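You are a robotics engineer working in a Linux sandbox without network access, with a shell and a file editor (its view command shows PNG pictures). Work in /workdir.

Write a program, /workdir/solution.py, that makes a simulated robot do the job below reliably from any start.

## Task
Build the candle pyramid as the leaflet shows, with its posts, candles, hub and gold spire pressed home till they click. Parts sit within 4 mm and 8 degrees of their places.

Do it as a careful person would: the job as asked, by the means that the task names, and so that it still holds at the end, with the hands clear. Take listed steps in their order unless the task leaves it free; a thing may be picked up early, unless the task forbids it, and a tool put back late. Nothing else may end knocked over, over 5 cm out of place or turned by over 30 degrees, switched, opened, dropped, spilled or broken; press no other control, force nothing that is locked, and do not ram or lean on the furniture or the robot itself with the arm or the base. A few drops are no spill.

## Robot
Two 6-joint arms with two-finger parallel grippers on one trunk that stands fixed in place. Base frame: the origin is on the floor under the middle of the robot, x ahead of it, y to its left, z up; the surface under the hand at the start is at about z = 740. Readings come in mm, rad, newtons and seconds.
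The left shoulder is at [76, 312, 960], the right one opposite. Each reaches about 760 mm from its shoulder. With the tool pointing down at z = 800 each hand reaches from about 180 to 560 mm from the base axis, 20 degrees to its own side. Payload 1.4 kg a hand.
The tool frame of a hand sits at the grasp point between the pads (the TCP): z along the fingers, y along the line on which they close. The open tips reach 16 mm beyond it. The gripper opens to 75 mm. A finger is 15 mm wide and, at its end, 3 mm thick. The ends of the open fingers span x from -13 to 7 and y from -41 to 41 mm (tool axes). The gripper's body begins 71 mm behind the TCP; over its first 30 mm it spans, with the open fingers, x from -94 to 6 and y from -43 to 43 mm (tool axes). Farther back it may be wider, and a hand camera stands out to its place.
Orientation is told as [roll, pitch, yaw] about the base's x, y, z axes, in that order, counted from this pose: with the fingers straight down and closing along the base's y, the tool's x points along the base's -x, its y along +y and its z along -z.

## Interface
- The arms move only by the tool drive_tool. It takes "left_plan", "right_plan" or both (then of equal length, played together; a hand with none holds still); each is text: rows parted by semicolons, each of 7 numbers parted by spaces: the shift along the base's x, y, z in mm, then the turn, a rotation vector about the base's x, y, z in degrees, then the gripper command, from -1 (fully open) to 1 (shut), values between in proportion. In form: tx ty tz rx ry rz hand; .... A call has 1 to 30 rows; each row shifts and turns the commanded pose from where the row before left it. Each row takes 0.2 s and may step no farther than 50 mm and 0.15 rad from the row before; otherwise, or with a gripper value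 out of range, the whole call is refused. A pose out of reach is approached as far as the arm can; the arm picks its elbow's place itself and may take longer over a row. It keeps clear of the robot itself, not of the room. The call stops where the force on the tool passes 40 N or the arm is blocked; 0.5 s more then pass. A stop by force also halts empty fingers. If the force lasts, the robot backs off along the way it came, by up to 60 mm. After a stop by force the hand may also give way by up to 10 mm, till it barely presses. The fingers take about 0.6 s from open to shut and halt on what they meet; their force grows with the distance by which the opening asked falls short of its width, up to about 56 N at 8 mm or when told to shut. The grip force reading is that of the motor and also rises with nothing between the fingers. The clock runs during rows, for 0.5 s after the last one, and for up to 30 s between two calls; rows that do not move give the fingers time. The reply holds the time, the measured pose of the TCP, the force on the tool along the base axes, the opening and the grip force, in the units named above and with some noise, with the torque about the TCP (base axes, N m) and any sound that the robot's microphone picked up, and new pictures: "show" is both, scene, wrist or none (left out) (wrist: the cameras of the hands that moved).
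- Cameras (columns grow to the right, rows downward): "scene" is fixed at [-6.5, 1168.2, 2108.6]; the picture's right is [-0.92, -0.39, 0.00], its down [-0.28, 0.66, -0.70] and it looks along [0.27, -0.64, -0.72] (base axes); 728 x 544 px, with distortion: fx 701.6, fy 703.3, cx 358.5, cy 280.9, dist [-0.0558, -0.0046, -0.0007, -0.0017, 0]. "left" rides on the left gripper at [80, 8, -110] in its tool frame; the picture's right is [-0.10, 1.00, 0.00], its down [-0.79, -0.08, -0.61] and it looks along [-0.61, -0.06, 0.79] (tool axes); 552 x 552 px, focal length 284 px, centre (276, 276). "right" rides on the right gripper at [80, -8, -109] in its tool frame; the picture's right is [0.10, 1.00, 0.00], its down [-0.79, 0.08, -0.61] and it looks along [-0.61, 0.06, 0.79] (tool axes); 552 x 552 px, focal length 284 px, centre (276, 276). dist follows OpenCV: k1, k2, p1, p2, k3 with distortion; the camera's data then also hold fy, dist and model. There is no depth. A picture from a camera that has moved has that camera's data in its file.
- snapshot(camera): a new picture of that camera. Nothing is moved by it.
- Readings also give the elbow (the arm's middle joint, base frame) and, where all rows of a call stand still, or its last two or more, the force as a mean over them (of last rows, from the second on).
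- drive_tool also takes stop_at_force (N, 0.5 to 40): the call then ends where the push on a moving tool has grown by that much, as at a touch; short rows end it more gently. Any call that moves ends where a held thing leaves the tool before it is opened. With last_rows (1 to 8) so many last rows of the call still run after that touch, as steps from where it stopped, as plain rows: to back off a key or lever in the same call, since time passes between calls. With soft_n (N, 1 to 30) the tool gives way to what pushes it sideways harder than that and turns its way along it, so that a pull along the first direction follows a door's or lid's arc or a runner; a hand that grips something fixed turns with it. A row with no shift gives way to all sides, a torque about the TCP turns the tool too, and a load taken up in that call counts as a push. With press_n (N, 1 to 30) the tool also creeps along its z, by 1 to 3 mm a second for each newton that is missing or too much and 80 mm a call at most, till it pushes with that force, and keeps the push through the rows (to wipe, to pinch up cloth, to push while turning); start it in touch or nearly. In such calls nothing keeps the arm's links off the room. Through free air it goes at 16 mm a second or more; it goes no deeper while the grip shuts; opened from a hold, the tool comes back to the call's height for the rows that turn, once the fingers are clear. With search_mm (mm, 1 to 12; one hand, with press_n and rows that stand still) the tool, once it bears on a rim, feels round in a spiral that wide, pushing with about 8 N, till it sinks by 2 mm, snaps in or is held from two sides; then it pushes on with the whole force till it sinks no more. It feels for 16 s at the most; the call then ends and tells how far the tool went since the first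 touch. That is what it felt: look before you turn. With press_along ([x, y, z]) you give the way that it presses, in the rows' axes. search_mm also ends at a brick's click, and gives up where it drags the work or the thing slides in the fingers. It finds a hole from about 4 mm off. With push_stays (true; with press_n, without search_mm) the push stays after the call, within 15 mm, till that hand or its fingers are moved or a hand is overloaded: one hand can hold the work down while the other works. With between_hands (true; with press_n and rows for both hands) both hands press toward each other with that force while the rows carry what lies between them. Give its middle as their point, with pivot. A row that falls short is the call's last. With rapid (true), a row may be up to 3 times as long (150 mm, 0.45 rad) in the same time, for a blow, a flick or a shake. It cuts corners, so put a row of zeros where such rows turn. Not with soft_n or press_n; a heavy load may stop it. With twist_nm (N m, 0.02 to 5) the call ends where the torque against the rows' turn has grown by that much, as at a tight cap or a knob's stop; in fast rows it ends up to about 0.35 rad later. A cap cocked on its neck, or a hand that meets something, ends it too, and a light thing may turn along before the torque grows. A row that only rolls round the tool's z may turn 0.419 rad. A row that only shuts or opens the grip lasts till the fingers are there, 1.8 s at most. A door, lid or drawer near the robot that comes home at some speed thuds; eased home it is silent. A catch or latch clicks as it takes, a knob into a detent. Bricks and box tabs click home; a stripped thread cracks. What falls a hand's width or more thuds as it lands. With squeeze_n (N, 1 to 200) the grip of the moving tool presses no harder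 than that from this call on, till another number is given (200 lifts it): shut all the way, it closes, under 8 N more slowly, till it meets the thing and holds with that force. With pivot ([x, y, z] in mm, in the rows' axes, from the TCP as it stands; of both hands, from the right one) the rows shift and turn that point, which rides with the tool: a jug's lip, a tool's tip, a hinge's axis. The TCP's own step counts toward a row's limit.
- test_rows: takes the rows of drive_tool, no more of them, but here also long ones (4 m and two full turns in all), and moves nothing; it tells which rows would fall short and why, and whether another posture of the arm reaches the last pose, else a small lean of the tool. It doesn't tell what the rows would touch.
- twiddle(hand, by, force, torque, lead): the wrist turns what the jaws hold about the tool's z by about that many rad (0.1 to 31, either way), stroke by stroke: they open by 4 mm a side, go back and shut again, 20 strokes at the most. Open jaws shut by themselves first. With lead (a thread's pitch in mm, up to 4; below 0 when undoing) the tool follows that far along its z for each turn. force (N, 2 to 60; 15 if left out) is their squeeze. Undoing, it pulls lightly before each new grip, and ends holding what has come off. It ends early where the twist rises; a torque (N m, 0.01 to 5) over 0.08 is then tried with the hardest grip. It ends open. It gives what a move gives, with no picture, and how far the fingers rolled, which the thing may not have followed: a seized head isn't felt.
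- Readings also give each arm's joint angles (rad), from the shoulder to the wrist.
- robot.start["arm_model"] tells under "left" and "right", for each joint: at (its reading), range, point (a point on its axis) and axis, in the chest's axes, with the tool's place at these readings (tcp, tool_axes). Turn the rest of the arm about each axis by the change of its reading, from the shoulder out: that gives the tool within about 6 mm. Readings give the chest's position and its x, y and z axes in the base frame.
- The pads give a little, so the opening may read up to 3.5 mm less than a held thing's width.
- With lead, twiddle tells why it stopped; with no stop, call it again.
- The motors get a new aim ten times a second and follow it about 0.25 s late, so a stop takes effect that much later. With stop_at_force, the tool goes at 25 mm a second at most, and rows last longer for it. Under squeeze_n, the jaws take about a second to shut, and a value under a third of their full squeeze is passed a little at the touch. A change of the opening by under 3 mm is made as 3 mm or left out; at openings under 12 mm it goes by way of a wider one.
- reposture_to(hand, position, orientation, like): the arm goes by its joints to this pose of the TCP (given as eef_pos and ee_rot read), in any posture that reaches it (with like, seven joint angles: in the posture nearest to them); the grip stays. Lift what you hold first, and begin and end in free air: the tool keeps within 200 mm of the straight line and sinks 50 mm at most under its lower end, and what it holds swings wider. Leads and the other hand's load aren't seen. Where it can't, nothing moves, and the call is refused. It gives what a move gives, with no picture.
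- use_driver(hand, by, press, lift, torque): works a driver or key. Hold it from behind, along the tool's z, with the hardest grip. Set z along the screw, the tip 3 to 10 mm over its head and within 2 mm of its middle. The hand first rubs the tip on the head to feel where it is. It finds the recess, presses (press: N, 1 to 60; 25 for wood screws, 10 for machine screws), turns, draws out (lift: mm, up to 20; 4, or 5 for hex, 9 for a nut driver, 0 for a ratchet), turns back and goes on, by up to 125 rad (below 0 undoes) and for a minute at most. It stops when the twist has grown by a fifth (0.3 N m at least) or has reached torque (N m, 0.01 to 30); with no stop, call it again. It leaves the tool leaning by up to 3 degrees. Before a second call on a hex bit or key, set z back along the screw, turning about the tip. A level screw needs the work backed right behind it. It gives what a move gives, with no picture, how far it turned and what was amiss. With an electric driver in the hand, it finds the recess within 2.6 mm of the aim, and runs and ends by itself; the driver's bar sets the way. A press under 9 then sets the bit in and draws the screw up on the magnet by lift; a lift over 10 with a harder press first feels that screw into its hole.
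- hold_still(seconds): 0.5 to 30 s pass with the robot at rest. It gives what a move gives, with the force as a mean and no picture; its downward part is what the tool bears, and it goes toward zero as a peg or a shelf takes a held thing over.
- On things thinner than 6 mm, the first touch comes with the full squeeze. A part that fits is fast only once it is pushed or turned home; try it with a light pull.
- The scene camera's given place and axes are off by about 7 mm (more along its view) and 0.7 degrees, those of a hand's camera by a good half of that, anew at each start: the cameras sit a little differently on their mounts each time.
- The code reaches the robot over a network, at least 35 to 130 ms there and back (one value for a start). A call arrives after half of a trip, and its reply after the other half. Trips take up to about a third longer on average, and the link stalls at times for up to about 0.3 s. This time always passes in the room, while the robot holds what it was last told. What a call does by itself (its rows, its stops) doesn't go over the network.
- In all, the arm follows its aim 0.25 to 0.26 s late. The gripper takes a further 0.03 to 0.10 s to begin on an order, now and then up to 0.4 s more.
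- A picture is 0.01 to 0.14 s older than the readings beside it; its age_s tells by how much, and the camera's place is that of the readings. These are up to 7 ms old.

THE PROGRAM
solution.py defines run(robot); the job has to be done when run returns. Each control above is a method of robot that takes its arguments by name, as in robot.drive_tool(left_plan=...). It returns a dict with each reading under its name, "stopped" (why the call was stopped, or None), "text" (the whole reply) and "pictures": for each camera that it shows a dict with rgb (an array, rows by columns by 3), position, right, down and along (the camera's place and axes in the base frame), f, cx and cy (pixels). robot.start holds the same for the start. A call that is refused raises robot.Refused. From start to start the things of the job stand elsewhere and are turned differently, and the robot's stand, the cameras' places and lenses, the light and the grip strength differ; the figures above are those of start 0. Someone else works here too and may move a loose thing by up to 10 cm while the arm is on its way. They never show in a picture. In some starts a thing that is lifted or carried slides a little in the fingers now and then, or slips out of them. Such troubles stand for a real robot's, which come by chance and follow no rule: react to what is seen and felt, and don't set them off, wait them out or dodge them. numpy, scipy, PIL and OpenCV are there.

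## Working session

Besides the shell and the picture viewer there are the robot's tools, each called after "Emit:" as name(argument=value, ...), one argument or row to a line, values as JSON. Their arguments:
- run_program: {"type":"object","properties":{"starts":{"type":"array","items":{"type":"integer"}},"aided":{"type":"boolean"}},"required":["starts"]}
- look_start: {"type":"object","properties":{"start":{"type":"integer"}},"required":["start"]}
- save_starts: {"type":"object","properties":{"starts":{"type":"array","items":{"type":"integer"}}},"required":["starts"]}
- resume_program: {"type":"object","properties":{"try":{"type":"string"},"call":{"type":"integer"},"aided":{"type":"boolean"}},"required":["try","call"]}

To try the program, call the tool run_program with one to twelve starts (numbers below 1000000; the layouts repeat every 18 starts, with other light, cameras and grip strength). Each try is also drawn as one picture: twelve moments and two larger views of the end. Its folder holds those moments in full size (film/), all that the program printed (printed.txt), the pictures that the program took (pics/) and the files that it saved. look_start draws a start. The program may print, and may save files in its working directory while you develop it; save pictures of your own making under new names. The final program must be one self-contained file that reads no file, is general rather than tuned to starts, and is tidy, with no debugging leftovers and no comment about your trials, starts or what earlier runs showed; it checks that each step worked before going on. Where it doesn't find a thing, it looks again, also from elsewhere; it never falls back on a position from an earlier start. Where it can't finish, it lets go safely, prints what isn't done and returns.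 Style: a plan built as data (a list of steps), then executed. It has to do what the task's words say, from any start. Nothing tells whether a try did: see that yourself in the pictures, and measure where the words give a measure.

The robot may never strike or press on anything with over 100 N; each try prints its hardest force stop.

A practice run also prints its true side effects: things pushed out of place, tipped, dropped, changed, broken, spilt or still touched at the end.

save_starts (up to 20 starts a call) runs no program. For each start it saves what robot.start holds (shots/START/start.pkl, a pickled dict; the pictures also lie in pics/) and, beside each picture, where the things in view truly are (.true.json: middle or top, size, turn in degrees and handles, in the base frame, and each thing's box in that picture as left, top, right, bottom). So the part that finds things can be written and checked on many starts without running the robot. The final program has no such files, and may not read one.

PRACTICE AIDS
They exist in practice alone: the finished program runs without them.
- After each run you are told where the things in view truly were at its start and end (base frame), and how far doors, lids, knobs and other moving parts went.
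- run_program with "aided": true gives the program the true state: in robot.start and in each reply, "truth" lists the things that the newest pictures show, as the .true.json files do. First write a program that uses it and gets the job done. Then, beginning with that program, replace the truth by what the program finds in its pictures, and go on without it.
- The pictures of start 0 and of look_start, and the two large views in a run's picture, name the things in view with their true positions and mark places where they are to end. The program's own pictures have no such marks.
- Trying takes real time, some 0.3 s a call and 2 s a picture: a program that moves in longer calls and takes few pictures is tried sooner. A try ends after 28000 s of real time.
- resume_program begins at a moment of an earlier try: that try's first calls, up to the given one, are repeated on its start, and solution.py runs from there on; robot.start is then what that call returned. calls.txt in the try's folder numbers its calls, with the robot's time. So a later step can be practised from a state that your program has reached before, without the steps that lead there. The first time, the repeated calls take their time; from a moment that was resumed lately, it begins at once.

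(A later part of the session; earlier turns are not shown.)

View /workdir/shots/11/pics/000_scene.png

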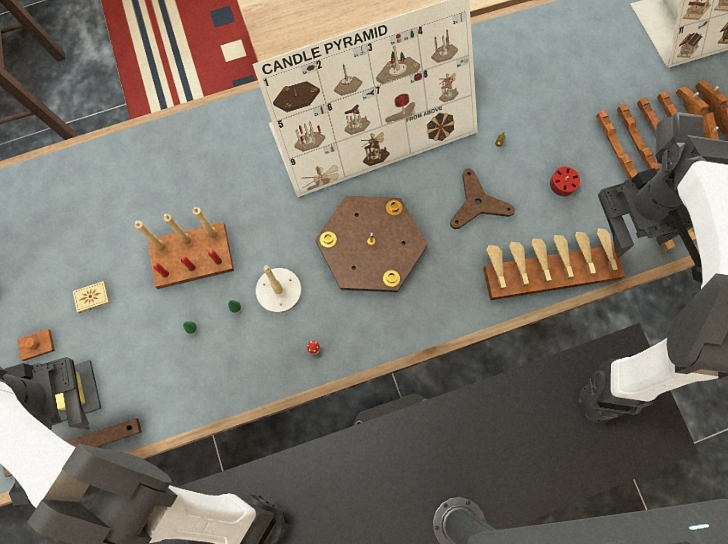

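```bash
cd /workdir; wc -l src/*.py; cat mk.sh; cat src/00_head.py src/10_solid.py src/15_colours.py
```

```text
  105 src/00_head.py
  107 src/10_solid.py
   19 src/15_colours.py
  118 src/20_shapes.py
  150 src/30_view.py
  111 src/40_arm.py
  203 src/50_world.py
   58 src/55_find.py
  154 src/60_sight.py
  194 src/65_moves.py
   81 src/70_grips.py
  111 src/75_seat.py
  360 src/80_build.py
   31 src/90_plan.py
   28 src/95_run.py
 1830 total
#!/bin/bash
# mk.sh N [extra] : development build that does N steps
cd /workdir; cat src/*.py tmp/dev.py > solution.py; echo "STEPS = ${1:-99}" >> solution.py; echo "$2" >> solution.py; python -m py_compile solution.py; rm -rf __pycache__
"""Builds the candle pyramid of the leaflet with two arms.

Every part is a small solid model that is fitted to the edges in the hand cameras' pictures. One
Kalman filter holds the places of all parts and the errors of both arms. The job is the list PLAN:
each step finds its part, picks it, sets it in its seat and checks that it sits.
Lengths are in mm, angles in rad unless a name says otherwise, poses are 4 x 4 matrices.
"""
from contextlib import suppress
from functools import cache

import cv2
import numpy as np
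from scipy.linalg import block_diag
from scipy.spatial import ConvexHull, cKDTree

TABLE = 740.0
UP = np.array([0.0, 0.0, 1.0])
DEG = np.pi / 180
HANDS = ("left", "right")
OTHER_HAND = {"left": "right", "right": "left"}


# ---------------------------------------------------------------- poses

def turn(vector):
    return cv2.Rodrigues(np.asarray(vector, float))[0]


def turn_vector(R):
    skew = np.array([R[2, 1] - R[1, 2], R[0, 2] - R[2, 0], R[1, 0] - R[0, 1]]) / 2
    sine, cosine = np.linalg.norm(skew), (np.trace(R) - 1) / 2
    if sine < 1e-6:
        return skew if cosine > 0 else cv2.Rodrigues(np.array(R))[0].ravel()
    return skew * np.arctan2(sine, cosine) / sine


def pose(position=(0, 0, 0), R=None):
    T = np.eye(4)
    T[:3, 3] = position
    if R is not None:
        T[:3, :3] = R
    return T


def at(x, y, z, yaw=0.0):
    return pose((x, y, z), turn(UP * yaw))


def inverse(T):
    return pose(-T[:3, :3].T @ T[:3, 3], T[:3, :3].T)


def carry(T, points):
    return np.asarray(points, float) @ T[:3, :3].T + T[:3, 3]


def shifted(T, shift):
    return pose(T[:3, 3] + shift, T[:3, :3])


def nudge(six):
    """The pose of a small shift (first three) and turn (last three)."""
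    return pose(six[:3], turn(six[3:]))


def gap_between(A, B):
    """Shift and turn from pose A to pose B, in the base frame's axes."""
    return np.r_[B[:3, 3] - A[:3, 3], turn_vector(B[:3, :3] @ A[:3, :3].T)]


def moved(T, six):
    return pose(T[:3, 3] + six[:3], turn(six[3:]) @ T[:3, :3])


def adjoint(T):
    """Takes a small shift and turn, told in the frame T, to the frame that T is told in."""
    R = T[:3, :3]
    return np.block([[R, np.cross(T[:3, 3], R.T).T], [np.zeros((3, 3)), R]])


def tool_at(position, pitch, yaw=0.0, roll=0.0):
    """A tool pose; with no pitch the fingers point down, with a negative one forward."""
    return pose(position, turn(UP * yaw) @ turn((0, pitch, 0)) @ turn((roll, 0, 0)) @ np.diag([-1.0, 1.0, -1.0]))


def bearing(way):
    return np.arctan2(way[1], way[0])


def heading(T):
    return bearing(T[:2, 0])


def wrap(angle, period=2 * np.pi):
    return (angle + period / 2) % period - period / 2


def ring(radius, count, first=0.0):
    angles = first + 2 * np.pi * np.arange(count) / count
    return radius * np.c_[np.cos(angles), np.sin(angles)]


def unit(vectors):
    return vectors / np.maximum(np.linalg.norm(vectors, axis=-1, keepdims=True), 1e-9)


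# ---------------------------------------------------------------- solid models

ROOM, CLOTH, WALNUT, CHERRY, MAPLE, BRASS, RED, GREEN, WHITE, HOLE, STEEL, GRIPPER = range(12)
FACES = 26


class Solid:
    """Convex pieces that rays are cast at, with points along the edges that may show in a picture.

    On an angular solid the creases between its own faces show, too.
    """

    def __init__(self, angular=False):
        self.angular = angular
        self.planes, self.corners, self.materials = [], [], []
        self.points, self.tangents, self.cones, self.skin = [], [], [], []

    def piece(self, material, corners):
        corners = np.asarray(corners, float)
        hull = ConvexHull(corners)
        planes = np.unique(hull.equations.round(5), axis=0)
        self.skin += list(corners[hull.simplices])
        self.planes.append(planes[np.arange(FACES) % len(planes)])
        low, high = corners.min(0), corners.max(0)
        self.corners.append([np.where([k & 1, k & 2, k & 4], high, low) for k in range(8)])
        self.materials.append(material)
        return self

    def line(self, a, b):
        a, b = np.asarray(a, float), np.asarray(b, float)
        length = np.linalg.norm(b - a)
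        count = int(max(2, round(length / (2.5 if length < 40 else 5))))
        self.points += [a + (b - a) * (k + 0.5) / count for k in range(count)]
        self.tangents += [(b - a) / length] * count

    def slab(self, material, bottom, top):
        """A convex body between two like outlines."""
        self.piece(material, np.vstack([bottom, top]))
        for k in range(len(bottom)):
            self.line(bottom[k - 1], bottom[k])
            self.line(top[k - 1], top[k])
            if np.linalg.norm(np.subtract(top[k], bottom[k])) > 4:
                self.line(bottom[k], top[k])
        return self

    def prism(self, material, outline, low, high, place=np.eye(4)):
        bottom, top = (carry(place, np.c_[outline, [z] * len(outline)]) for z in (low, high))
        return self.slab(material, bottom, top)

    def block(self, material, x, y, z, place=np.eye(4)):
        outline = [(x[0], y[0]), (x[1], y[0]), (x[1], y[1]), (x[0], y[1])]
        return self.prism(material, outline, z[0], z[1], place)

    def lathe(self, material, profile, centre=(0, 0)):
        """A turned body; the profile lists (height, radius) from below."""
        middle = np.r_[centre, 0.0]
        for (z0, r0), (z1, r1) in zip(profile, profile[1:]):
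            if z1 <= z0:
                continue
            sides = 24 if max(r0, r1) > 14 else 12
            rims = [np.c_[ring(r * (1 + 3.3 / sides ** 2), sides), [z] * sides] for z, r in ((z0, r0), (z1, r1))]
            self.piece(material, np.vstack(rims) + middle)
            count = int(max(1, round((z1 - z0) / 2.5)))
            if z1 - z0 > 1.4:
                self.cones += [(*centre, z0 + (z1 - z0) * s, r0 + (r1 - r0) * s, (r1 - r0) / (z1 - z0))
                               for s in (np.arange(count) + 0.5) / count]
        for z, r in profile:
            around = ring(1.0, int(np.clip(2.4 * r, 10, 64)))
            self.points += list(middle + np.c_[r * around, [z] * len(around)])
            self.tangents += list(np.c_[-around[:, 1], around[:, 0], 0 * around[:, 0]])
        return self

    def hole(self, radius, height, centre=(0, 0)):
        return self.lathe(HOLE, [(height - 0.1, radius), (height + 0.05, radius)], centre)

    def slot(self, place):
        return self.block(HOLE, (-5.2, 5.2), (-2.65, 2.65), (-0.1, 0.05), place)

    def done(self, grain=3.0):
        """Packs the lists, and covers the surface with points about a grain apart."""
        for name in ("planes", "corners", "materials", "points", "tangents", "cones"):
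            setattr(self, name, np.array(getattr(self, name)))
        skin = []
        for a, b, c in self.skin:
            count = int(max(np.linalg.norm([b - a, c - b, a - c], axis=1)) / grain * 1.5) + 1
            high, low = np.tril_indices(count + 1)
            skin.append(a + np.outer(high / count, b - a) + np.outer(low / count, c - b))
        skin = np.vstack(skin)
        self.skin = skin[np.unique((skin // grain) @ (1, 1e3, 1e6), return_index=True)[1]]
        return self

    def edges(self, eye):
        """Points and directions of the sharp edges and of the outlines as seen from the eye."""
        if not len(self.cones):
            return self.points, self.tangents
        x, y, z, r, slope = self.cones.T
        toward = np.arctan2(eye[1] - y, eye[0] - x)
        cosine = (r + slope * (eye[2] - z)) / np.hypot(eye[0] - x, eye[1] - y)
        points, tangents = [self.points], [self.tangents]
        for side in (1, -1):
            angle = toward + side * np.arccos(np.clip(cosine, -1, 1))
            c, s, shows = np.cos(angle), np.sin(angle), np.abs(cosine) < 1
            points.append(np.c_[x + r * c, y + r * s, z][shows])
            tangents.append(unit(np.c_[slope * c, slope * s, np.ones_like(c)])[shows])
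        return np.vstack(points), np.vstack(tangents)



# For each material: weight, mean and spread of its usual (redness, yellowness, brightness) in light and shade.
COLOURS = {
    ROOM: [(0.6, (0.04, 0.02, -0.3), (0.08, 0.08, 0.6)), (0.4, (0.25, 0.27, -0.2), (0.25, 0.25, 0.6))],
    CLOTH: [(0.9, (0.0, 0.0, -0.05), (0.03, 0.035, 0.27)), (0.12, (0.2, 0.2, -0.2), (0.35, 0.35, 0.7))],
    WALNUT: [(0.5, (0.31, 0.22, -0.35), (0.05, 0.06, 0.2)), (0.45, (0.37, 0.29, -0.8), (0.06, 0.07, 0.45)),
             (0.08, (0.13, 0.07, 0.0), (0.07, 0.06, 0.35))],
    CHERRY: [(0.6, (0.44, 0.38, -0.25), (0.05, 0.07, 0.2)), (0.4, (0.52, 0.5, -0.9), (0.07, 0.09, 0.35))],
    MAPLE: [(0.5, (0.16, 0.28, 0.19), (0.05, 0.06, 0.18)), (0.45, (0.28, 0.39, -0.35), (0.06, 0.07, 0.27)),
            (0.05, (0.08, 0.12, 0.45), (0.05, 0.06, 0.15))],
    BRASS: [(0.55, (0.35, 0.81, -0.4), (0.1, 0.2, 0.38)), (0.45, (0.59, 1.44, -1.2), (0.11, 0.26, 0.35))],
    RED: [(0.5, (0.85, 0.09, -0.6), (0.24, 0.06, 0.4)), (0.5, (1.23, 0.17, -1.04), (0.1, 0.08, 0.26))],
    GREEN: [(1.0, (-0.42, 0.48, -0.89), (0.08, 0.09, 0.27))],
    WHITE: [(0.75, (0.07, 0.05, 0.39), (0.03, 0.04, 0.15)), (0.25, (0.09, 0.1, -0.2), (0.04, 0.05, 0.3))],
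    HOLE: [(0.7, (0.4, 0.3, -1.75), (0.18, 0.18, 0.45)), (0.3, (1.38, 0.12, -2.0), (0.25, 0.1, 0.35))],
    STEEL: [(0.5, (0.12, 0.08, -0.2), (0.08, 0.08, 0.45)), (0.5, (0.37, 0.35, -0.86), (0.08, 0.13, 0.25))],
    GRIPPER: [(0.65, (0.09, 0.06, -1.04), (0.05, 0.05, 0.28)), (0.35, (0.06, 0.03, -0.4), (0.04, 0.05, 0.5))],
}
```

```bash
cd /workdir; cat src/20_shapes.py src/30_view.py
```

```text
# ---------------------------------------------------------------- the kit

BASE_TOP, WASHER_TOP, DISC_TOP, POST_TOP, SHAFT_TOP, HUB_TOP = 19.6, 22.8, 7.6, 126.2, 149.7, 23.6
HOLES, CUPS, PEGS = ring(66.2, 3), ring(88.0, 3, 60 * DEG), ring(31.0, 3, 60 * DEG)
SLOT, RACK_TOP, RACK_SLOTS = 20.0, 23.6, 46 * (np.arange(6) - 2.5)


def base_solid():
    solid = Solid().prism(WALNUT, ring(115, 6), 0, BASE_TOP)
    for hole, cup in zip(HOLES, CUPS):
        solid.hole(4.1, BASE_TOP, hole)
        solid.lathe(BRASS, [(BASE_TOP, 16.3), (21.2, 16.3), (21.2, 10.3), (32.5, 10.3)], cup)
    return solid.lathe(BRASS, [(BASE_TOP, 8), (WASHER_TOP, 8)]).lathe(STEEL, [(WASHER_TOP, 2.5), (62, 2.5), (64, 1)])


def turntable_solid():
    solid = Solid().lathe(WHITE, [(0, 46), (DISC_TOP, 46)])
    for peg in PEGS:
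        solid.lathe(MAPLE, [(DISC_TOP, 2.3), (13.7, 2.3), (14.7, 1.3)], peg)
    return solid.lathe(MAPLE, [(DISC_TOP, 8.9), (51.5, 8.9), (57.8, 6.1), (SHAFT_TOP, 6.1), (SHAFT_TOP, 3.9),
                               (161, 3.9), (162, 2.9)])


def crown_solid():
    solid = Solid()
    outline = [(0, 0), (11.7, -20.2), (69.7, -11.7), (78.2, -5.4), (78.2, 5.4), (69.7, 11.7), (11.7, 20.2)]
    for k, hole in enumerate(HOLES):
        solid.prism(WALNUT, outline, 0, 10, at(0, 0, 0, k * 120 * DEG)).hole(3.8, 10, hole)
    return solid.hole(7.4, 10)


def hub_solid():
    solid = Solid().lathe(RED, [(0, 28.6), (HUB_TOP, 28.6)]).lathe(MAPLE, [(HUB_TOP, 2.9), (31, 2.9), (32, 1.9)])
    for k in range(6):
        solid.slot(at(0, 0, HUB_TOP, k * 60 * DEG) @ at(SLOT, 0, 0))
    return solid


def vane_solid():
    blade = [(16, -6.1), (74.5, -21), (85.7, -12), (85.7, 12), (74.5, 21), (16, 6.1)]
    solid = Solid(angular=True).block(MAPLE, (-5, 16.4), (-4.9, 4.9), (0, 15.3)).block(MAPLE, (-5, 5), (-2.2, 2.2), (-16.5, 0))
    return solid.prism(MAPLE, blade, -1, 1, pose((0, 0, 9.8), turn((34 * DEG, 0, 0))))


def vane_rack_solid():
    solid = Solid(angular=True).block(CHERRY, (-18.1, 49.7), (-137.7, 137.7), (0, RACK_TOP))
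    for y in RACK_SLOTS:
        solid.slot(at(0, y, RACK_TOP))
    return solid


def finger_solid(side):
    """A finger, by its cross sections: place along the tool, far and near edge, inner and outer face."""
    sections = [(16, -3.7, 6.5, 0, 2.8), (4, -14.8, 6.5, 0, 4.9), (-12, -29.2, 7, 0.8, 7.5), (-32, -46.7, 7, 1.9, 16),
                (-48, -52, 6.5, 1.5, 20), (-60, -94, 7, 2, 24), (-68, -94, 7, 2, 24)]
    rims = [np.array([(far, inner, z), (near, inner, z), (near, outer, z),
                      (far, inner + max(2, (outer - inner) * (0.6 if z > -50 else 1)), z)]) * (1, side, 1)
            for z, far, near, inner, outer in sections]
    solid = Solid()
    for k, pair in enumerate(zip(rims, rims[1:])):
        solid.slab(GRIPPER, *pair) if k < 3 else solid.piece(GRIPPER, np.vstack(pair))
    return solid


FINGERS = [finger_solid(side).done(4) for side in (1, -1)]
PALM = Solid().block(GRIPPER, (-80, 7), (-43, 43), (-88, -62)).lathe(GRIPPER, [(-260, 36), (-88, 30)], (-44, 0)).done(9)
CAMERA = Solid().block(GRIPPER, (66, 108), (-24, 24), (-142, -98)).block(GRIPPER, (0, 70), (-14, 14), (-142, -112)).done(8)


class Kind:
    """A kind of thing.

    period: the turn about its axis after which it looks the same (0: any turn)
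    holds: where the fingertips may lie on it, as (forward, height), the best first
    width: across the fingers; headings: from how many sides it can be gripped
    rims: at which heights over its seat it may catch on its way down; play: how far aside it still goes in
    lean: by how much it is tipped forward, so that one edge of its foot goes in first
    click: whether it is pressed home; gentle: whether a drag on its seat would lever the posts out
    """

    def __init__(self, name, solid, period=0.0, holds=(), width=0.0, headings=36, rims=(0.0,), play=0.9, lean=0.0,
                 click=False, gentle=False):
        self.name, self.solid, self.period = name, solid.done(), period * DEG
        self.holds, self.width, self.headings = holds, width, headings
        self.rims, self.play, self.lean, self.click, self.gentle = rims, play, lean * DEG, click, gentle
        self.foot = UP * self.solid.skin[:, 2].min()


BASE = Kind("base", base_solid(), 120)
POST_RACK = Kind("post rack", Solid().block(CHERRY, (-51.9, 51.9), (-80, 80), (0, 17.9)), 360)
VANE_RACK = Kind("vane rack", vane_rack_solid(), 360)
TURNTABLE = Kind("turntable", turntable_solid(), 120, [(0, 85), (0, 100), (0, 120)], 12, rims=[42])
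FIR = Kind("fir", Solid().lathe(MAPLE, [(0, 10.1), (9.8, 10.1)]).lathe(
    GREEN, [(9.8, 11.9), (22.8, 7.1), (22.8, 10.1), (35.8, 5), (35.8, 7.7), (54, 0.6)]), 0, [(0, 4.5)], 24, rims=[7])
TOADSTOOL = Kind("toadstool", Solid().lathe(MAPLE, [(0, 10.1), (9.6, 10.1)]).lathe(WHITE, [(9.6, 7), (27.6, 5.6)]).lathe(
    RED, [(27.6, 12.5), (32.6, 11.3), (37.7, 7.8), (41, 1)]), 0, [(0, 17)], 25, rims=[7])
POST = Kind("post", Solid().lathe(MAPLE, [
    (-9, 2.9), (-8, 3.9), (0, 3.9), (0, 9), (16.7, 9), (23.3, 6.2), (49, 7.6), (99, 6.1), (108.7, 7.4), (POST_TOP, 7.4),
    (POST_TOP, 3), (136, 3), (137, 2)]), 0, [(0, 55), (0, 72), (0, 102)], 15, rims=[9], click=True)
CANDLE = Kind("candle", Solid().lathe(RED, [(0, 6.8), (63.7, 6.8), (70, 3)]).lathe(STEEL, [(70, 0.7), (78, 0.7)]), 0, [(0, 32), (0, 44)], 13.6,
              rims=[11], click=True)
CROWN = Kind("crown plate", crown_solid(), 120, [(24, 2.5), (42, 2.5)], 34.5, 3, rims=[26, 10], gentle=True)
HUB = Kind("hub", hub_solid(), 60, [(0, 5)], 57, rims=[12], click=True, gentle=True)
VANE = Kind("vane", vane_solid(), 360, [(6, 3.5)], 10, 1, rims=[15.5], play=0.55, lean=5, gentle=True)
SPIRE = Kind("spire", Solid().lathe(BRASS, [
    (0, 7.6), (10.4, 7.6), (15, 4.4), (22, 7.6), (27.7, 7.9), (32.2, 5.2), (34.6, 2.9), (48.7, 1)]), 0, [(0, 19)], 15.6,
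    rims=[9.5], click=True, gentle=True)

# Where the open fingers can straddle a seated vane to turn the rotor; the degrees till they touch it, and till it follows.
STRADDLES = {Kind("vane", vane_solid(), 360, [(6, 6)], 10, 1): (7, 15),
             Kind("vane", vane_solid(), 360, [(-68, -5)], 35, 1): (2.5, 6.5)}

IN_SLOT = pose((0, 0, 1), turn((0, 2 * DEG, 0)))      # a vane stands a little proud of its slot, and droops
RACKS = {POST_RACK: [(POST, at(30, y, 17.9)) for y in (-55, 0, 55)] + [(CANDLE, at(-30, y, 6)) for y in (-55, 0, 55)],
         VANE_RACK: [(VANE, at(0, y, RACK_TOP) @ IN_SLOT) for y in RACK_SLOTS]}
LOOSE = [BASE, VANE_RACK, POST_RACK, CROWN, TURNTABLE, HUB, FIR, FIR, TOADSTOOL, SPIRE]

# ---------------------------------------------------------------- pictures

def colour_space(rgb, cloth):
    """Redness, yellowness and brightness, each as a logarithm and relative to the table cloth."""
    r, g, b = np.moveaxis(np.log((rgb + 10.0) / (cloth + 10.0), dtype=np.float32), -1, 0)
    return np.stack([r - g, g - b, (r + 2 * g + b) / 4], -1)


def likeness(colours, material):
    """The density of these colours on things of that material."""
    total = 0.0
    for weight, mean, width in COLOURS[material]:
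        z = (colours - np.float32(mean)) / np.float32(width)
        total = total + float(weight / np.prod(width) / 14) * (1 + np.einsum("...i,...i", z, z) / 6) ** -4.5
    return total


class View:
    """A picture and the lens that took it. The camera's pose is passed in, as it is refined."""

    def __init__(self, picture):
        self.rgb = picture["rgb"].astype(np.float32)
        self.focal = np.array([picture["f"], picture.get("fy", picture["f"])])
        self.centre = np.array([picture["cx"], picture["cy"]]) - 0.5
        self.bend = picture.get("dist", (0.0, 0.0))[:2]
        self.size = np.array(self.rgb.shape[1::-1])
        u, _, vt = np.linalg.svd(np.c_[picture["right"], picture["down"], picture["along"]])
        self.pose = pose(picture["position"], u @ vt)
        self.cloth = np.array([135.0, 145.0, 150.0], np.float32)
        self.layout = []

    def project(self, points):
        local = (points - self.pose[:3, 3]) @ self.pose[:3, :3]
        flat = local[..., :2] / np.maximum(local[..., 2:], 1.0)
        if self.bend[0]:
            r2 = np.minimum((flat ** 2).sum(-1, keepdims=True), 1.5)
            flat = flat * (1 + self.bend[0] * r2 + self.bend[1] * r2 ** 2)
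        return flat * self.focal + self.centre, local[..., 2]

    def inside(self, pixels, margin=2):
        return ((pixels > margin) & (pixels < self.size - 1 - margin)).all(-1)

    def rays(self, pixels):
        flat = (pixels - self.centre) / self.focal
        return np.c_[flat, np.ones(len(flat))] @ self.pose[:3, :3].T

    def sample(self, pixels):
        pixels = pixels.astype(np.float32)
        return cv2.remap(self.rgb, pixels[..., 0], pixels[..., 1], cv2.INTER_CUBIC, borderMode=cv2.BORDER_REPLICATE).clip(0)

    def arrange(self, solids):
        """Notes where each piece of these (solid, pose) pairs falls in the picture."""
        self.layout = []
        for solid, T in solids:
            pixels, depth = self.project(carry(T, solid.corners))
            low, high = pixels.min(1), pixels.max(1)
            shows = (depth.max(1) > 5) & (high > 0).all(1) & (low < self.size).all(1)
            if shows.any():
                eye = carry(inverse(T), self.pose[:3, 3])
                planes = solid.planes[shows]
                heights = planes[..., :3] @ eye + planes[..., 3]
                normals = planes[..., :3] @ T[:3, :3].T
                self.layout.append((low[shows], high[shows], normals, heights, solid.materials[shows]))
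        self.layout = [np.concatenate(column).astype(np.float32) for column in zip(*self.layout)]

    def cast(self, pixels):
        """Depth, material and surface normal of what the model shows at these pixels."""
        rays, eye = self.rays(pixels), self.pose[:3, 3]
        depth = np.where(rays[:, 2] < -1e-3, (TABLE - eye[2]) / np.minimum(rays[:, 2], -1e-3), 1e5)
        spot = eye + rays * depth[:, None]
        on_cloth = (np.abs(spot[:, 0] - 480) < 190) & (np.abs(spot[:, 1]) < 560)
        material, facing = np.where(on_cloth, CLOTH, ROOM), np.tile(UP, (len(rays), 1))
        if self.layout:
            low, high, normals, heights, materials = self.layout
            u, v = pixels[:, :1], pixels[:, 1:]
            ray, piece = np.nonzero((u > low[:, 0]) & (u < high[:, 0]) & (v > low[:, 1]) & (v < high[:, 1]))
            slope = np.einsum("nkj,nj->nk", normals[piece], rays[ray].astype(np.float32))
            crossing = -heights[piece] / np.where(np.abs(slope) < 1e-7, 1e-7, slope)
            fronts = np.where(slope <= -1e-7, crossing, 0)
            enter, leave = fronts.max(1), np.where(slope > -1e-7, crossing, np.inf).min(1)
            hits = np.flatnonzero((enter < leave) & (enter < depth[ray]))
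            hits = hits[np.argsort(-enter[hits])]
            depth[ray[hits]], material[ray[hits]] = enter[hits], materials[piece[hits]]
            facing[ray[hits]] = normals[piece[hits], fronts[hits].argmax(1)]
        return depth, material, facing

    def balance(self):
        """Takes the cloth's colour from where the model shows bare table."""
        grid = np.mgrid[8:self.size[0] - 8:14, 8:self.size[1] - 8:14].reshape(2, -1).T
        colours = self.rgb[grid[:, 1], grid[:, 0]][self.cast(grid.astype(float))[1] == CLOTH]
        colours = colours[(colours[:, 2] > 0.92 * colours[:, 0]) & (colours[:, 1] > 70) & (colours[:, 2] < 235)]
        if len(colours) > 20:
            self.cloth = np.median(colours, 0)

    def outline(self, solid, T):
        """The solid's visible edge points, their pixels and normals, and the materials on both sides."""
        points, tangents = solid.edges(carry(inverse(T), self.pose[:3, 3]))
        points, tangents = carry(T, points), tangents @ T[:3, :3].T
        pixels, depth = self.project(points)
        along = self.project(points + tangents)[0] - pixels
        keep = self.inside(pixels, 4) & (depth > 20) & (np.linalg.norm(along, axis=1) * depth > 0.2 * self.focal[0])
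        keep = np.flatnonzero(keep)
        keep = keep[np.unique((pixels[keep] // 2.5) @ (1, 1000), return_index=True)[1]]
        points, pixels, depth, normals = points[keep], pixels[keep], depth[keep], unit(along[keep])[:, ::-1] * (1, -1)
        near, material, facing = self.cast(np.vstack([pixels + k * normals for k in (-0.6, 0.6, -2.2, 2.2)]))
        near, material, facing = near.reshape(4, -1), material.reshape(4, -1), facing.reshape(4, -1, 3)
        shows, plain = material[0] != material[1], material[:2] == material[2:]
        if solid.angular:
            shows |= (facing[0] * facing[1]).sum(1) < 0.5
            plain &= (facing[:2] * facing[2:]).sum(2) > 0.7
        keep = shows & plain.all(0) & (np.abs(near[:2].min(0) - depth) < 2.5 + 0.012 * depth)
        return points[keep], pixels[keep], normals[keep], material[:2, keep].T

    def edge_scores(self, pixels, normals, materials, reach):
        """How much each spot along each normal, in half pixels, looks like the expected edge."""
        offsets = np.arange(-reach - 3, reach + 3.1, 0.5)
        line = pixels[:, None] + offsets[:, None] * normals[:, None]
        aside = 0.7 * normals[:, None, ::-1] * (1, -1)
        rgb = (self.sample(line + aside) + self.sample(line - aside)) / 2
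        colours = colour_space(rgb, self.cloth)
        like = np.empty((2,) + colours.shape[:2], np.float32)
        for side in (0, 1):
            for material in np.unique(materials[:, side]):
                rows = materials[:, side] == material
                like[side, rows] = likeness(colours[rows], material)
        share = like / (like + like[::-1] * (materials[:, :1] != materials[:, 1:]) + 0.01)
        count = len(offsets) - 12
        before = sum(share[0, :, k:k + count] for k in (0, 1, 2, 3)) / 4
        after = sum(share[1, :, k:k + count] for k in (9, 10, 11, 12)) / 4
        step = np.linalg.norm(rgb[:, 2:] - rgb[:, :-2], axis=-1)
        left, middle, right = (step[:, k:k + count] for k in (4, 5, 6))
        crest = (middle >= left) & (middle > right)
        exact = offsets[6:-6] + 0.25 * (right - left) / np.maximum(2 * middle - left - right, 1e-3) * crest
        return exact, crest * before * after * middle / (middle + 10)

    def edge_jacobian(self, points, normals):
        """Pixels that each edge point goes along its normal for a mm along each base axis."""
        local = (points - self.pose[:3, 3]) @ self.pose[:3, :3]
        scaled = normals * self.focal / local[:, 2:]
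        return np.c_[scaled, -(scaled * local[:, :2]).sum(1) / local[:, 2]] @ self.pose[:3, :3].T


def pick_edges(offsets, scores, expected, spread):
    """For each line the likeliest edge near the expected offset, and how far to trust it."""
    odds = scores / (1 + ((offsets - expected[:, None]) / spread[:, None]) ** 2 / 3) ** 2
    best = odds.argmax(1)
    rows = np.arange(len(best))
    return offsets[rows, best], odds[rows, best] / (odds.sum(1) + 0.08)
```

```bash
cd /workdir; cat src/40_arm.py src/50_world.py
```

```text
# ---------------------------------------------------------------- arms

JOINTS = [0, 1, 3, 4, 5, 6]
UPRIGHT = np.array([0, 0, 90, 0, 90, 0]) * DEG
STIFFNESS = np.array([80, 80, 80, 14, 10, 10]) * 1e3            # N mm per rad
TRAIL = np.array([[4, 17, 13, 8, 9, 8], [-4, -12, -10, -13, -9, -8]]) * 1e-3   # reading less command, going down and up
OPENING = 75.0
DRIFT = np.repeat([0.8, 0.2 * DEG], 3)
ARM_ERRORS = np.concatenate([DRIFT, [0.012] * 6, [0.06] * 3, [7] * 3, [0.01] * 3, [0.002] * 6])


class Arm:
    """An arm's kinematics and readings, and how far its tool truly lies from where it is read.

    That error is a sum of: a drift, joint offsets, turns of the tool about the wrist's axes,
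    a shift and a turn in the base frame, and the play in each joint.
    """

    def __init__(self, name, start):
        model, chest = start["arm_model"][name], np.array(start["chest position"])
        self.name = name
        self.zero, self.limits = np.array(model["at"])[JOINTS], np.array(model["range"])[JOINTS]
        self.pivots, self.axes = np.array(model["point"])[JOINTS] + chest, unit(np.array(model["axis"])[JOINTS])
        u, _, vt = np.linalg.svd(np.array(model["tool_axes"]).T)
        self.zero_tool = pose(model["tcp"] + chest, u @ vt)
        tool, jacobian, (foot, shoulder, elbow, wrist, swivel, roll) = self.forward(UPRIGHT)
        self.signs = np.sign(jacobian[3:].sum(0))
        self.foot, self.shoulder = foot[:2], complex(shoulder[0] - foot[0], shoulder[2])
        self.upper, self.fore = complex(*(elbow - shoulder)[::2]), complex(*(wrist - elbow)[::2])
        self.link = swivel[0] - wrist[0]
        self.hand = carry(inverse(tool), (swivel[0], roll[1], roll[2]))
        self.errors, self.states = np.zeros(len(ARM_ERRORS)), None
        self.play, self.trail = np.zeros(6), TRAIL.copy()
        self.opening, self.load = OPENING, None
        self.read = self.angles = None
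        self.take(start)
        self.command = self.angles - self.trail.mean(0)

    def forward(self, angles):
        """The tool's pose, its Jacobian and the joints' places."""
        T, pivots, axes = np.eye(4), [], []
        for pivot, axis, angle in zip(self.pivots, self.axes, angles - self.zero):
            pivots.append(carry(T, pivot))
            axes.append(T[:3, :3] @ axis)
            R = turn(axis * angle)
            T = T @ pose(pivot - R @ pivot, R)
        T = T @ self.zero_tool
        return T, np.vstack([np.cross(axes, T[:3, 3] - pivots).T, np.transpose(axes)]), pivots

    def solve(self, T):
        """Joint angles for one or many tool poses; the elbow is straight where they are too far."""
        x, z = T[..., :3, 0], T[..., :3, 2]
        centre = T[..., :3, 3] + T[..., :3, :3] @ self.hand
        out = centre[..., 0] - self.foot[0] + 1j * (centre[..., 1] - self.foot[1])
        along, side = ((v[..., 0] + 1j * v[..., 1]) / out * abs(out) for v in (z, x))
        link = along.real + 1j * z[..., 2]
        link = link / np.maximum(abs(link), 1e-9)
        reach = abs(out) + 1j * centre[..., 2] - self.link * link - self.shoulder
        a, b = abs(self.upper), abs(self.fore)
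        bend = np.arccos(np.clip((abs(reach) ** 2 - a * a - b * b) / (2 * a * b), -1, 1))
        upper = np.angle(reach) - np.angle(a + b * np.exp(-1j * bend))
        shoulder = np.angle(self.upper) - upper
        elbow = np.angle(self.fore) - (upper - bend) - shoulder
        swivel = np.arcsin(np.clip(along.imag, -1, 1))
        level = (side.real + 1j * x[..., 2]) / link
        roll = np.arctan2(side.imag * np.cos(swivel) - level.real * np.sin(swivel), -level.imag)
        wrist = wrap(-np.angle(link) - shoulder - elbow)
        return UPRIGHT + self.signs * np.stack([np.angle(out), shoulder, elbow, wrist, swivel, roll], -1)

    def slack(self, angles):
        """How far the nearest joint is from its stop, or the elbow from being too straight to steer."""
        stops = np.minimum(angles - self.limits[:, 0], self.limits[:, 1] - angles).min(-1)
        return np.minimum(stops, (angles[..., 2] - 0.75) / 2)

    def take(self, reply):
        """Notes the readings, and returns how far the joints have moved."""
        roll, pitch, yaw = reply[self.name + "_ee_rot"]
        self.read = tool_at(reply[self.name + "_eef_pos"], pitch, yaw, roll)
        self.gap = reply[self.name + "_finger_gap"]
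        self.force = np.array(reply.get(self.name + "_mean force", reply[self.name + "_ft_force"]))
        angles = self.solve(self.read)
        change = angles - (angles if self.angles is None else self.angles)
        self.angles, self.play = angles, np.clip(self.play + change * (abs(change) > 0.002) / 0.005, -1, 1)
        self.effects = self.error_effects(angles)
        return np.linalg.norm(change)

    def error_effects(self, angles):
        jacobian = self.forward(angles)[1]
        turns = np.vstack([np.zeros((3, 3)), jacobian[3:, 3:]])
        return np.hstack([np.eye(6), jacobian, turns, np.eye(6), jacobian * self.play])

    def pose(self):
        return moved(self.read, self.effects @ self.errors)

    def twist(self, size):
        H = np.zeros((6, size))
        H[:, self.states] = adjoint(pose(self.pose()[:3, 3])) @ self.effects
        return H

    def angles_for(self, T):
        """The joint readings at which the tool truly has this pose."""
        angles = self.solve(moved(T, -self.effects @ self.errors))
        for _ in range(2):
            angles = self.solve(moved(T, -self.error_effects(angles) @ self.errors))
        return angles

    def pose_at(self, angles):
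        return moved(self.forward(angles)[0], self.error_effects(angles) @ self.errors)



# ---------------------------------------------------------------- what is known of the world

def spread(shift, tilt, height=None, spin=None):
    """Standard deviations of a pose: mm sideways and in height, degrees of tilt and of spin."""
    return np.array([shift, shift, shift if height is None else height,
                     tilt * DEG, tilt * DEG, (tilt if spin is None else spin) * DEG])


JITTER = spread(0.15, 0.15)         # by how much one picture misjudges a part, however many edges it shows
EDGE_NOISE, SIZE_NOISE = 0.6, 0.7   # pixels: of one edge point, and of a part's apparent size


class Body:
    """A solid with a pose on its parent: an arm, another body, or the room."""

    def __init__(self, solid, parent=None, local=np.eye(4), kind=None):
        self.solid, self.parent, self.local, self.kind = solid, parent, local, kind
        self.states, self.seat, self.found = None, None, parent is not None

    def pose(self):
        return self.local if self.parent is None else self.parent.pose() @ self.local

    def chain(self):
        """This body and the bodies that it rests on."""
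        return [self] + (self.parent.chain() if isinstance(self.parent, Body) else [])

    def twist(self, size):
        """The small motion of this body, about the base frame's origin, for each error in the filter."""
        H = np.zeros((6, size)) if self.parent is None else self.parent.twist(size)
        if self.states is not None:
            T = self.pose()
            H[:, self.states] += adjoint(pose(T[:3, 3], T[:3, :3] @ self.local[:3, :3].T))
        return H


class World:
    """The places of all parts and the errors of the arms and their cameras, with their joint covariance."""

    def __init__(self, start):
        self.covariance = np.zeros((0, 0))
        self.arms = {name: Arm(name, start) for name in HANDS}
        self.bodies, self.kit = [], []
        self.clicks = 0     # how many click fits are home, by their sounds
        for name, arm in self.arms.items():
            arm.states = self.grow(ARM_ERRORS)
            arm.camera = self.add(Body(None, arm, inverse(arm.read) @ View(start["pictures"][name]).pose))
            self.loosen(arm.camera, spread(3.5, 0.4))
            arm.fingers = [Body(finger, arm) for finger in FINGERS]
            arm.palm = Body(PALM, arm)
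        self.take(start)
        for kind in LOOSE:
            thing = self.add(Body(kind.solid, kind=kind))
            self.kit.append(thing)
            for member, local in RACKS.get(kind, ()):
                self.kit.append(self.add(Body(member.solid, thing, local, member)))
                self.loosen(self.kit[-1], spread(0.4, 1.5, 0.3))

    @property
    def parts(self):
        return [body for body in self.kit if body.chain()[-1].found]

    def all(self, kind):
        return [body for body in self.kit if body.kind is kind]

    def family(self, body):
        return [other for other in self.kit if body in other.chain()]

    def grow(self, deviations):
        size = len(self.covariance)
        self.covariance = np.pad(self.covariance, (0, len(deviations)))
        self.covariance[size:, size:] = np.diag(np.square(deviations))
        return slice(size, len(self.covariance))

    def add(self, body):
        body.states = self.grow(np.zeros(6))
        self.bodies.append(body)
        return body

    def loosen(self, body, deviations, about=None):
        """Makes a body's pose less certain; it may turn about a point of its parent."""
        A = adjoint(pose((0, 0, 0) if about is None else about - body.local[:3, 3]))
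        self.covariance[body.states, body.states] += A @ np.diag(deviations ** 2) @ A.T

    def put(self, body, parent, T, deviations, twist=None):
        """The body is now at about the pose T and rides on this parent.

        What was known of its place is forgotten, unless the twist tells with which errors it goes.
        """
        size = len(self.covariance)
        body.parent, body.local, body.found = parent, T if parent is None else inverse(parent.pose()) @ T, True
        link = np.eye(size)
        link[body.states] = 0
        if twist is not None:
            frame = pose(T[:3, 3], T[:3, :3] @ body.local[:3, :3].T)
            link[body.states] = adjoint(inverse(frame)) @ (twist - (0 if parent is None else parent.twist(size)))
        self.covariance = link @ self.covariance @ link.T
        self.loosen(body, deviations)

    def lose(self, body):
        """Nothing is known of where this body is, but that it was last here."""
        self.put(body, None, body.pose(), np.zeros(6))
        body.found, body.seat = False, None

    def hand_over(self, body, parent, deviations):
        self.put(body, parent, body.pose(), deviations, body.twist(len(self.covariance)))

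    def put_as_seen(self, body, T, view):
        """Puts a body on the table where a picture shows it, and so with that camera's errors."""
        ray, follow = T[:3, 3] - view.pose[:3, 3], np.diag([1.0, 1, 1, 0, 0, 1])
        follow[:3, :3] -= np.outer(ray, UP) / ray[2]
        twist = adjoint(pose(T[:3, 3])) @ follow @ adjoint(pose(-T[:3, 3])) @ view.arm.camera.twist(len(self.covariance))
        lies = T[2, 2] < 0.9
        self.put(body, None, T, spread(5, 4 if lies else 0.05, 1 if lies else 0.05, 6), twist)

    def listen(self, reply):
        heard = reply["text"].partition("heard")[2]
        self.clicks += heard.count("snap") + heard.count("click") - heard.count("pop")

    def take(self, reply):
        for arm in self.arms.values():
            way = arm.take(reply)
            if way > 0.003:
                drift, keep = slice(arm.states.start, arm.states.start + 6), np.exp(-0.02 - way / 0.6)
                arm.errors[:6] *= keep
                self.covariance[drift] *= keep
                self.covariance[:, drift] *= keep
                self.covariance[drift, drift] += np.diag(DRIFT ** 2) * (1 - keep ** 2) * (1 if arm.angles[2] > 0.9 else 25)
            for side, finger in zip((1, -1), arm.fingers):
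                finger.local = at(0, side * arm.gap / 2, 0)

    def save(self):
        places = [(body.parent, body.local, body.found) for body in self.bodies]
        return self.covariance.copy(), [arm.errors.copy() for arm in self.arms.values()], places

    def restore(self, saved):
        self.covariance = saved[0].copy()
        for arm, errors in zip(self.arms.values(), saved[1]):
            arm.errors = errors.copy()
        for body, place in zip(self.bodies, saved[2]):
            body.parent, body.local, body.found = place

    def correct(self, change):
        for arm in self.arms.values():
            arm.errors = arm.errors + change[arm.states]
        for body in self.bodies:
            if change[body.states].any():
                body.local = moved(body.local, change[body.states])

    def arrange(self, view):
        grippers = [body for arm in self.arms.values() for body in arm.fingers + [arm.palm]]
        view.pose = view.arm.camera.pose()
        view.arrange([(body.solid, body.pose()) for body in self.parts + grippers])

    def fit(self, view, bodies):
        """Refines everything by the edges of these bodies in the picture. Returns how well each one matches."""
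        size = len(self.covariance)
        total, quality, doubt = np.zeros(size), {}, None
        for narrowing in (1, 0.35, 0.1, 0):
            self.arrange(view)
            view.balance()
            camera = view.arm.camera.twist(size)
            seen, H, lines, jitter = [], [], [], []
            for body in bodies:
                T = body.pose()
                points, pixels, normals, materials = view.outline(body.solid, T)
                if len(points) >= 10:
                    slope = view.edge_jacobian(points, normals)
                    seen.append(body)
                    H.append(adjoint(pose(-T[:3, 3])) @ (body.twist(size) - camera))
                    lines.append((np.c_[slope, np.cross(points - T[:3, 3], slope)], pixels, normals, materials))
                    ray = np.r_[points.mean(0) - view.pose[:3, 3], 0, 0, 0] * SIZE_NOISE / np.linalg.norm(pixels.std(0))
                    jitter.append(np.diag(JITTER ** 2) + np.outer(ray, ray))
            if not seen:
                return {}
            H = np.vstack(H)
            doubt = H @ self.covariance @ H.T + block_diag(*jitter)
            blocks = [slice(6 * k, 6 * k + 6) for k in range(len(seen))]
            edges = []
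            for block, (J, pixels, normals, materials) in zip(blocks, lines):
                blur = np.clip(narrowing * np.sqrt(np.einsum("ni,ij,nj", J, doubt[block, block], J) / len(J)), 0.8, 22)
                edges.append((J, blur, *view.edge_scores(pixels, normals, materials, round(2.5 * blur) + 3 + round(4 * narrowing))))
            shift = np.zeros(len(H))
            for cooling in np.geomspace(1.5, 0.25, 6):
                information, pull = np.zeros_like(doubt), np.zeros(len(H))
                for body, block, (J, blur, offsets, scores) in zip(seen, blocks, edges):
                    width = max(cooling * (blur + 2 * narrowing), EDGE_NOISE)
                    found, trust = pick_edges(offsets, scores, J @ shift[block], np.full(len(J), width))
                    weighted = J.T * trust / width ** 2 / max(1, len(J) / 40) ** 0.5
                    information[block, block], pull[block] = weighted @ J, weighted @ found
                    quality[body] = trust.mean(), len(J)
                gain = np.linalg.inv(np.eye(len(H)) + information @ doubt)
                step = gain @ (pull + information @ H @ total)
                shift = doubt @ step - H @ total
            change = self.covariance @ H.T @ step - total
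            self.correct(change)
            total += change
        spill = self.covariance @ H.T
        self.covariance -= spill @ gain @ information @ spill.T
        self.covariance = (self.covariance + self.covariance.T) / 2
        self.arrange(view)
        return {body: quality[body] for body in seen}
```

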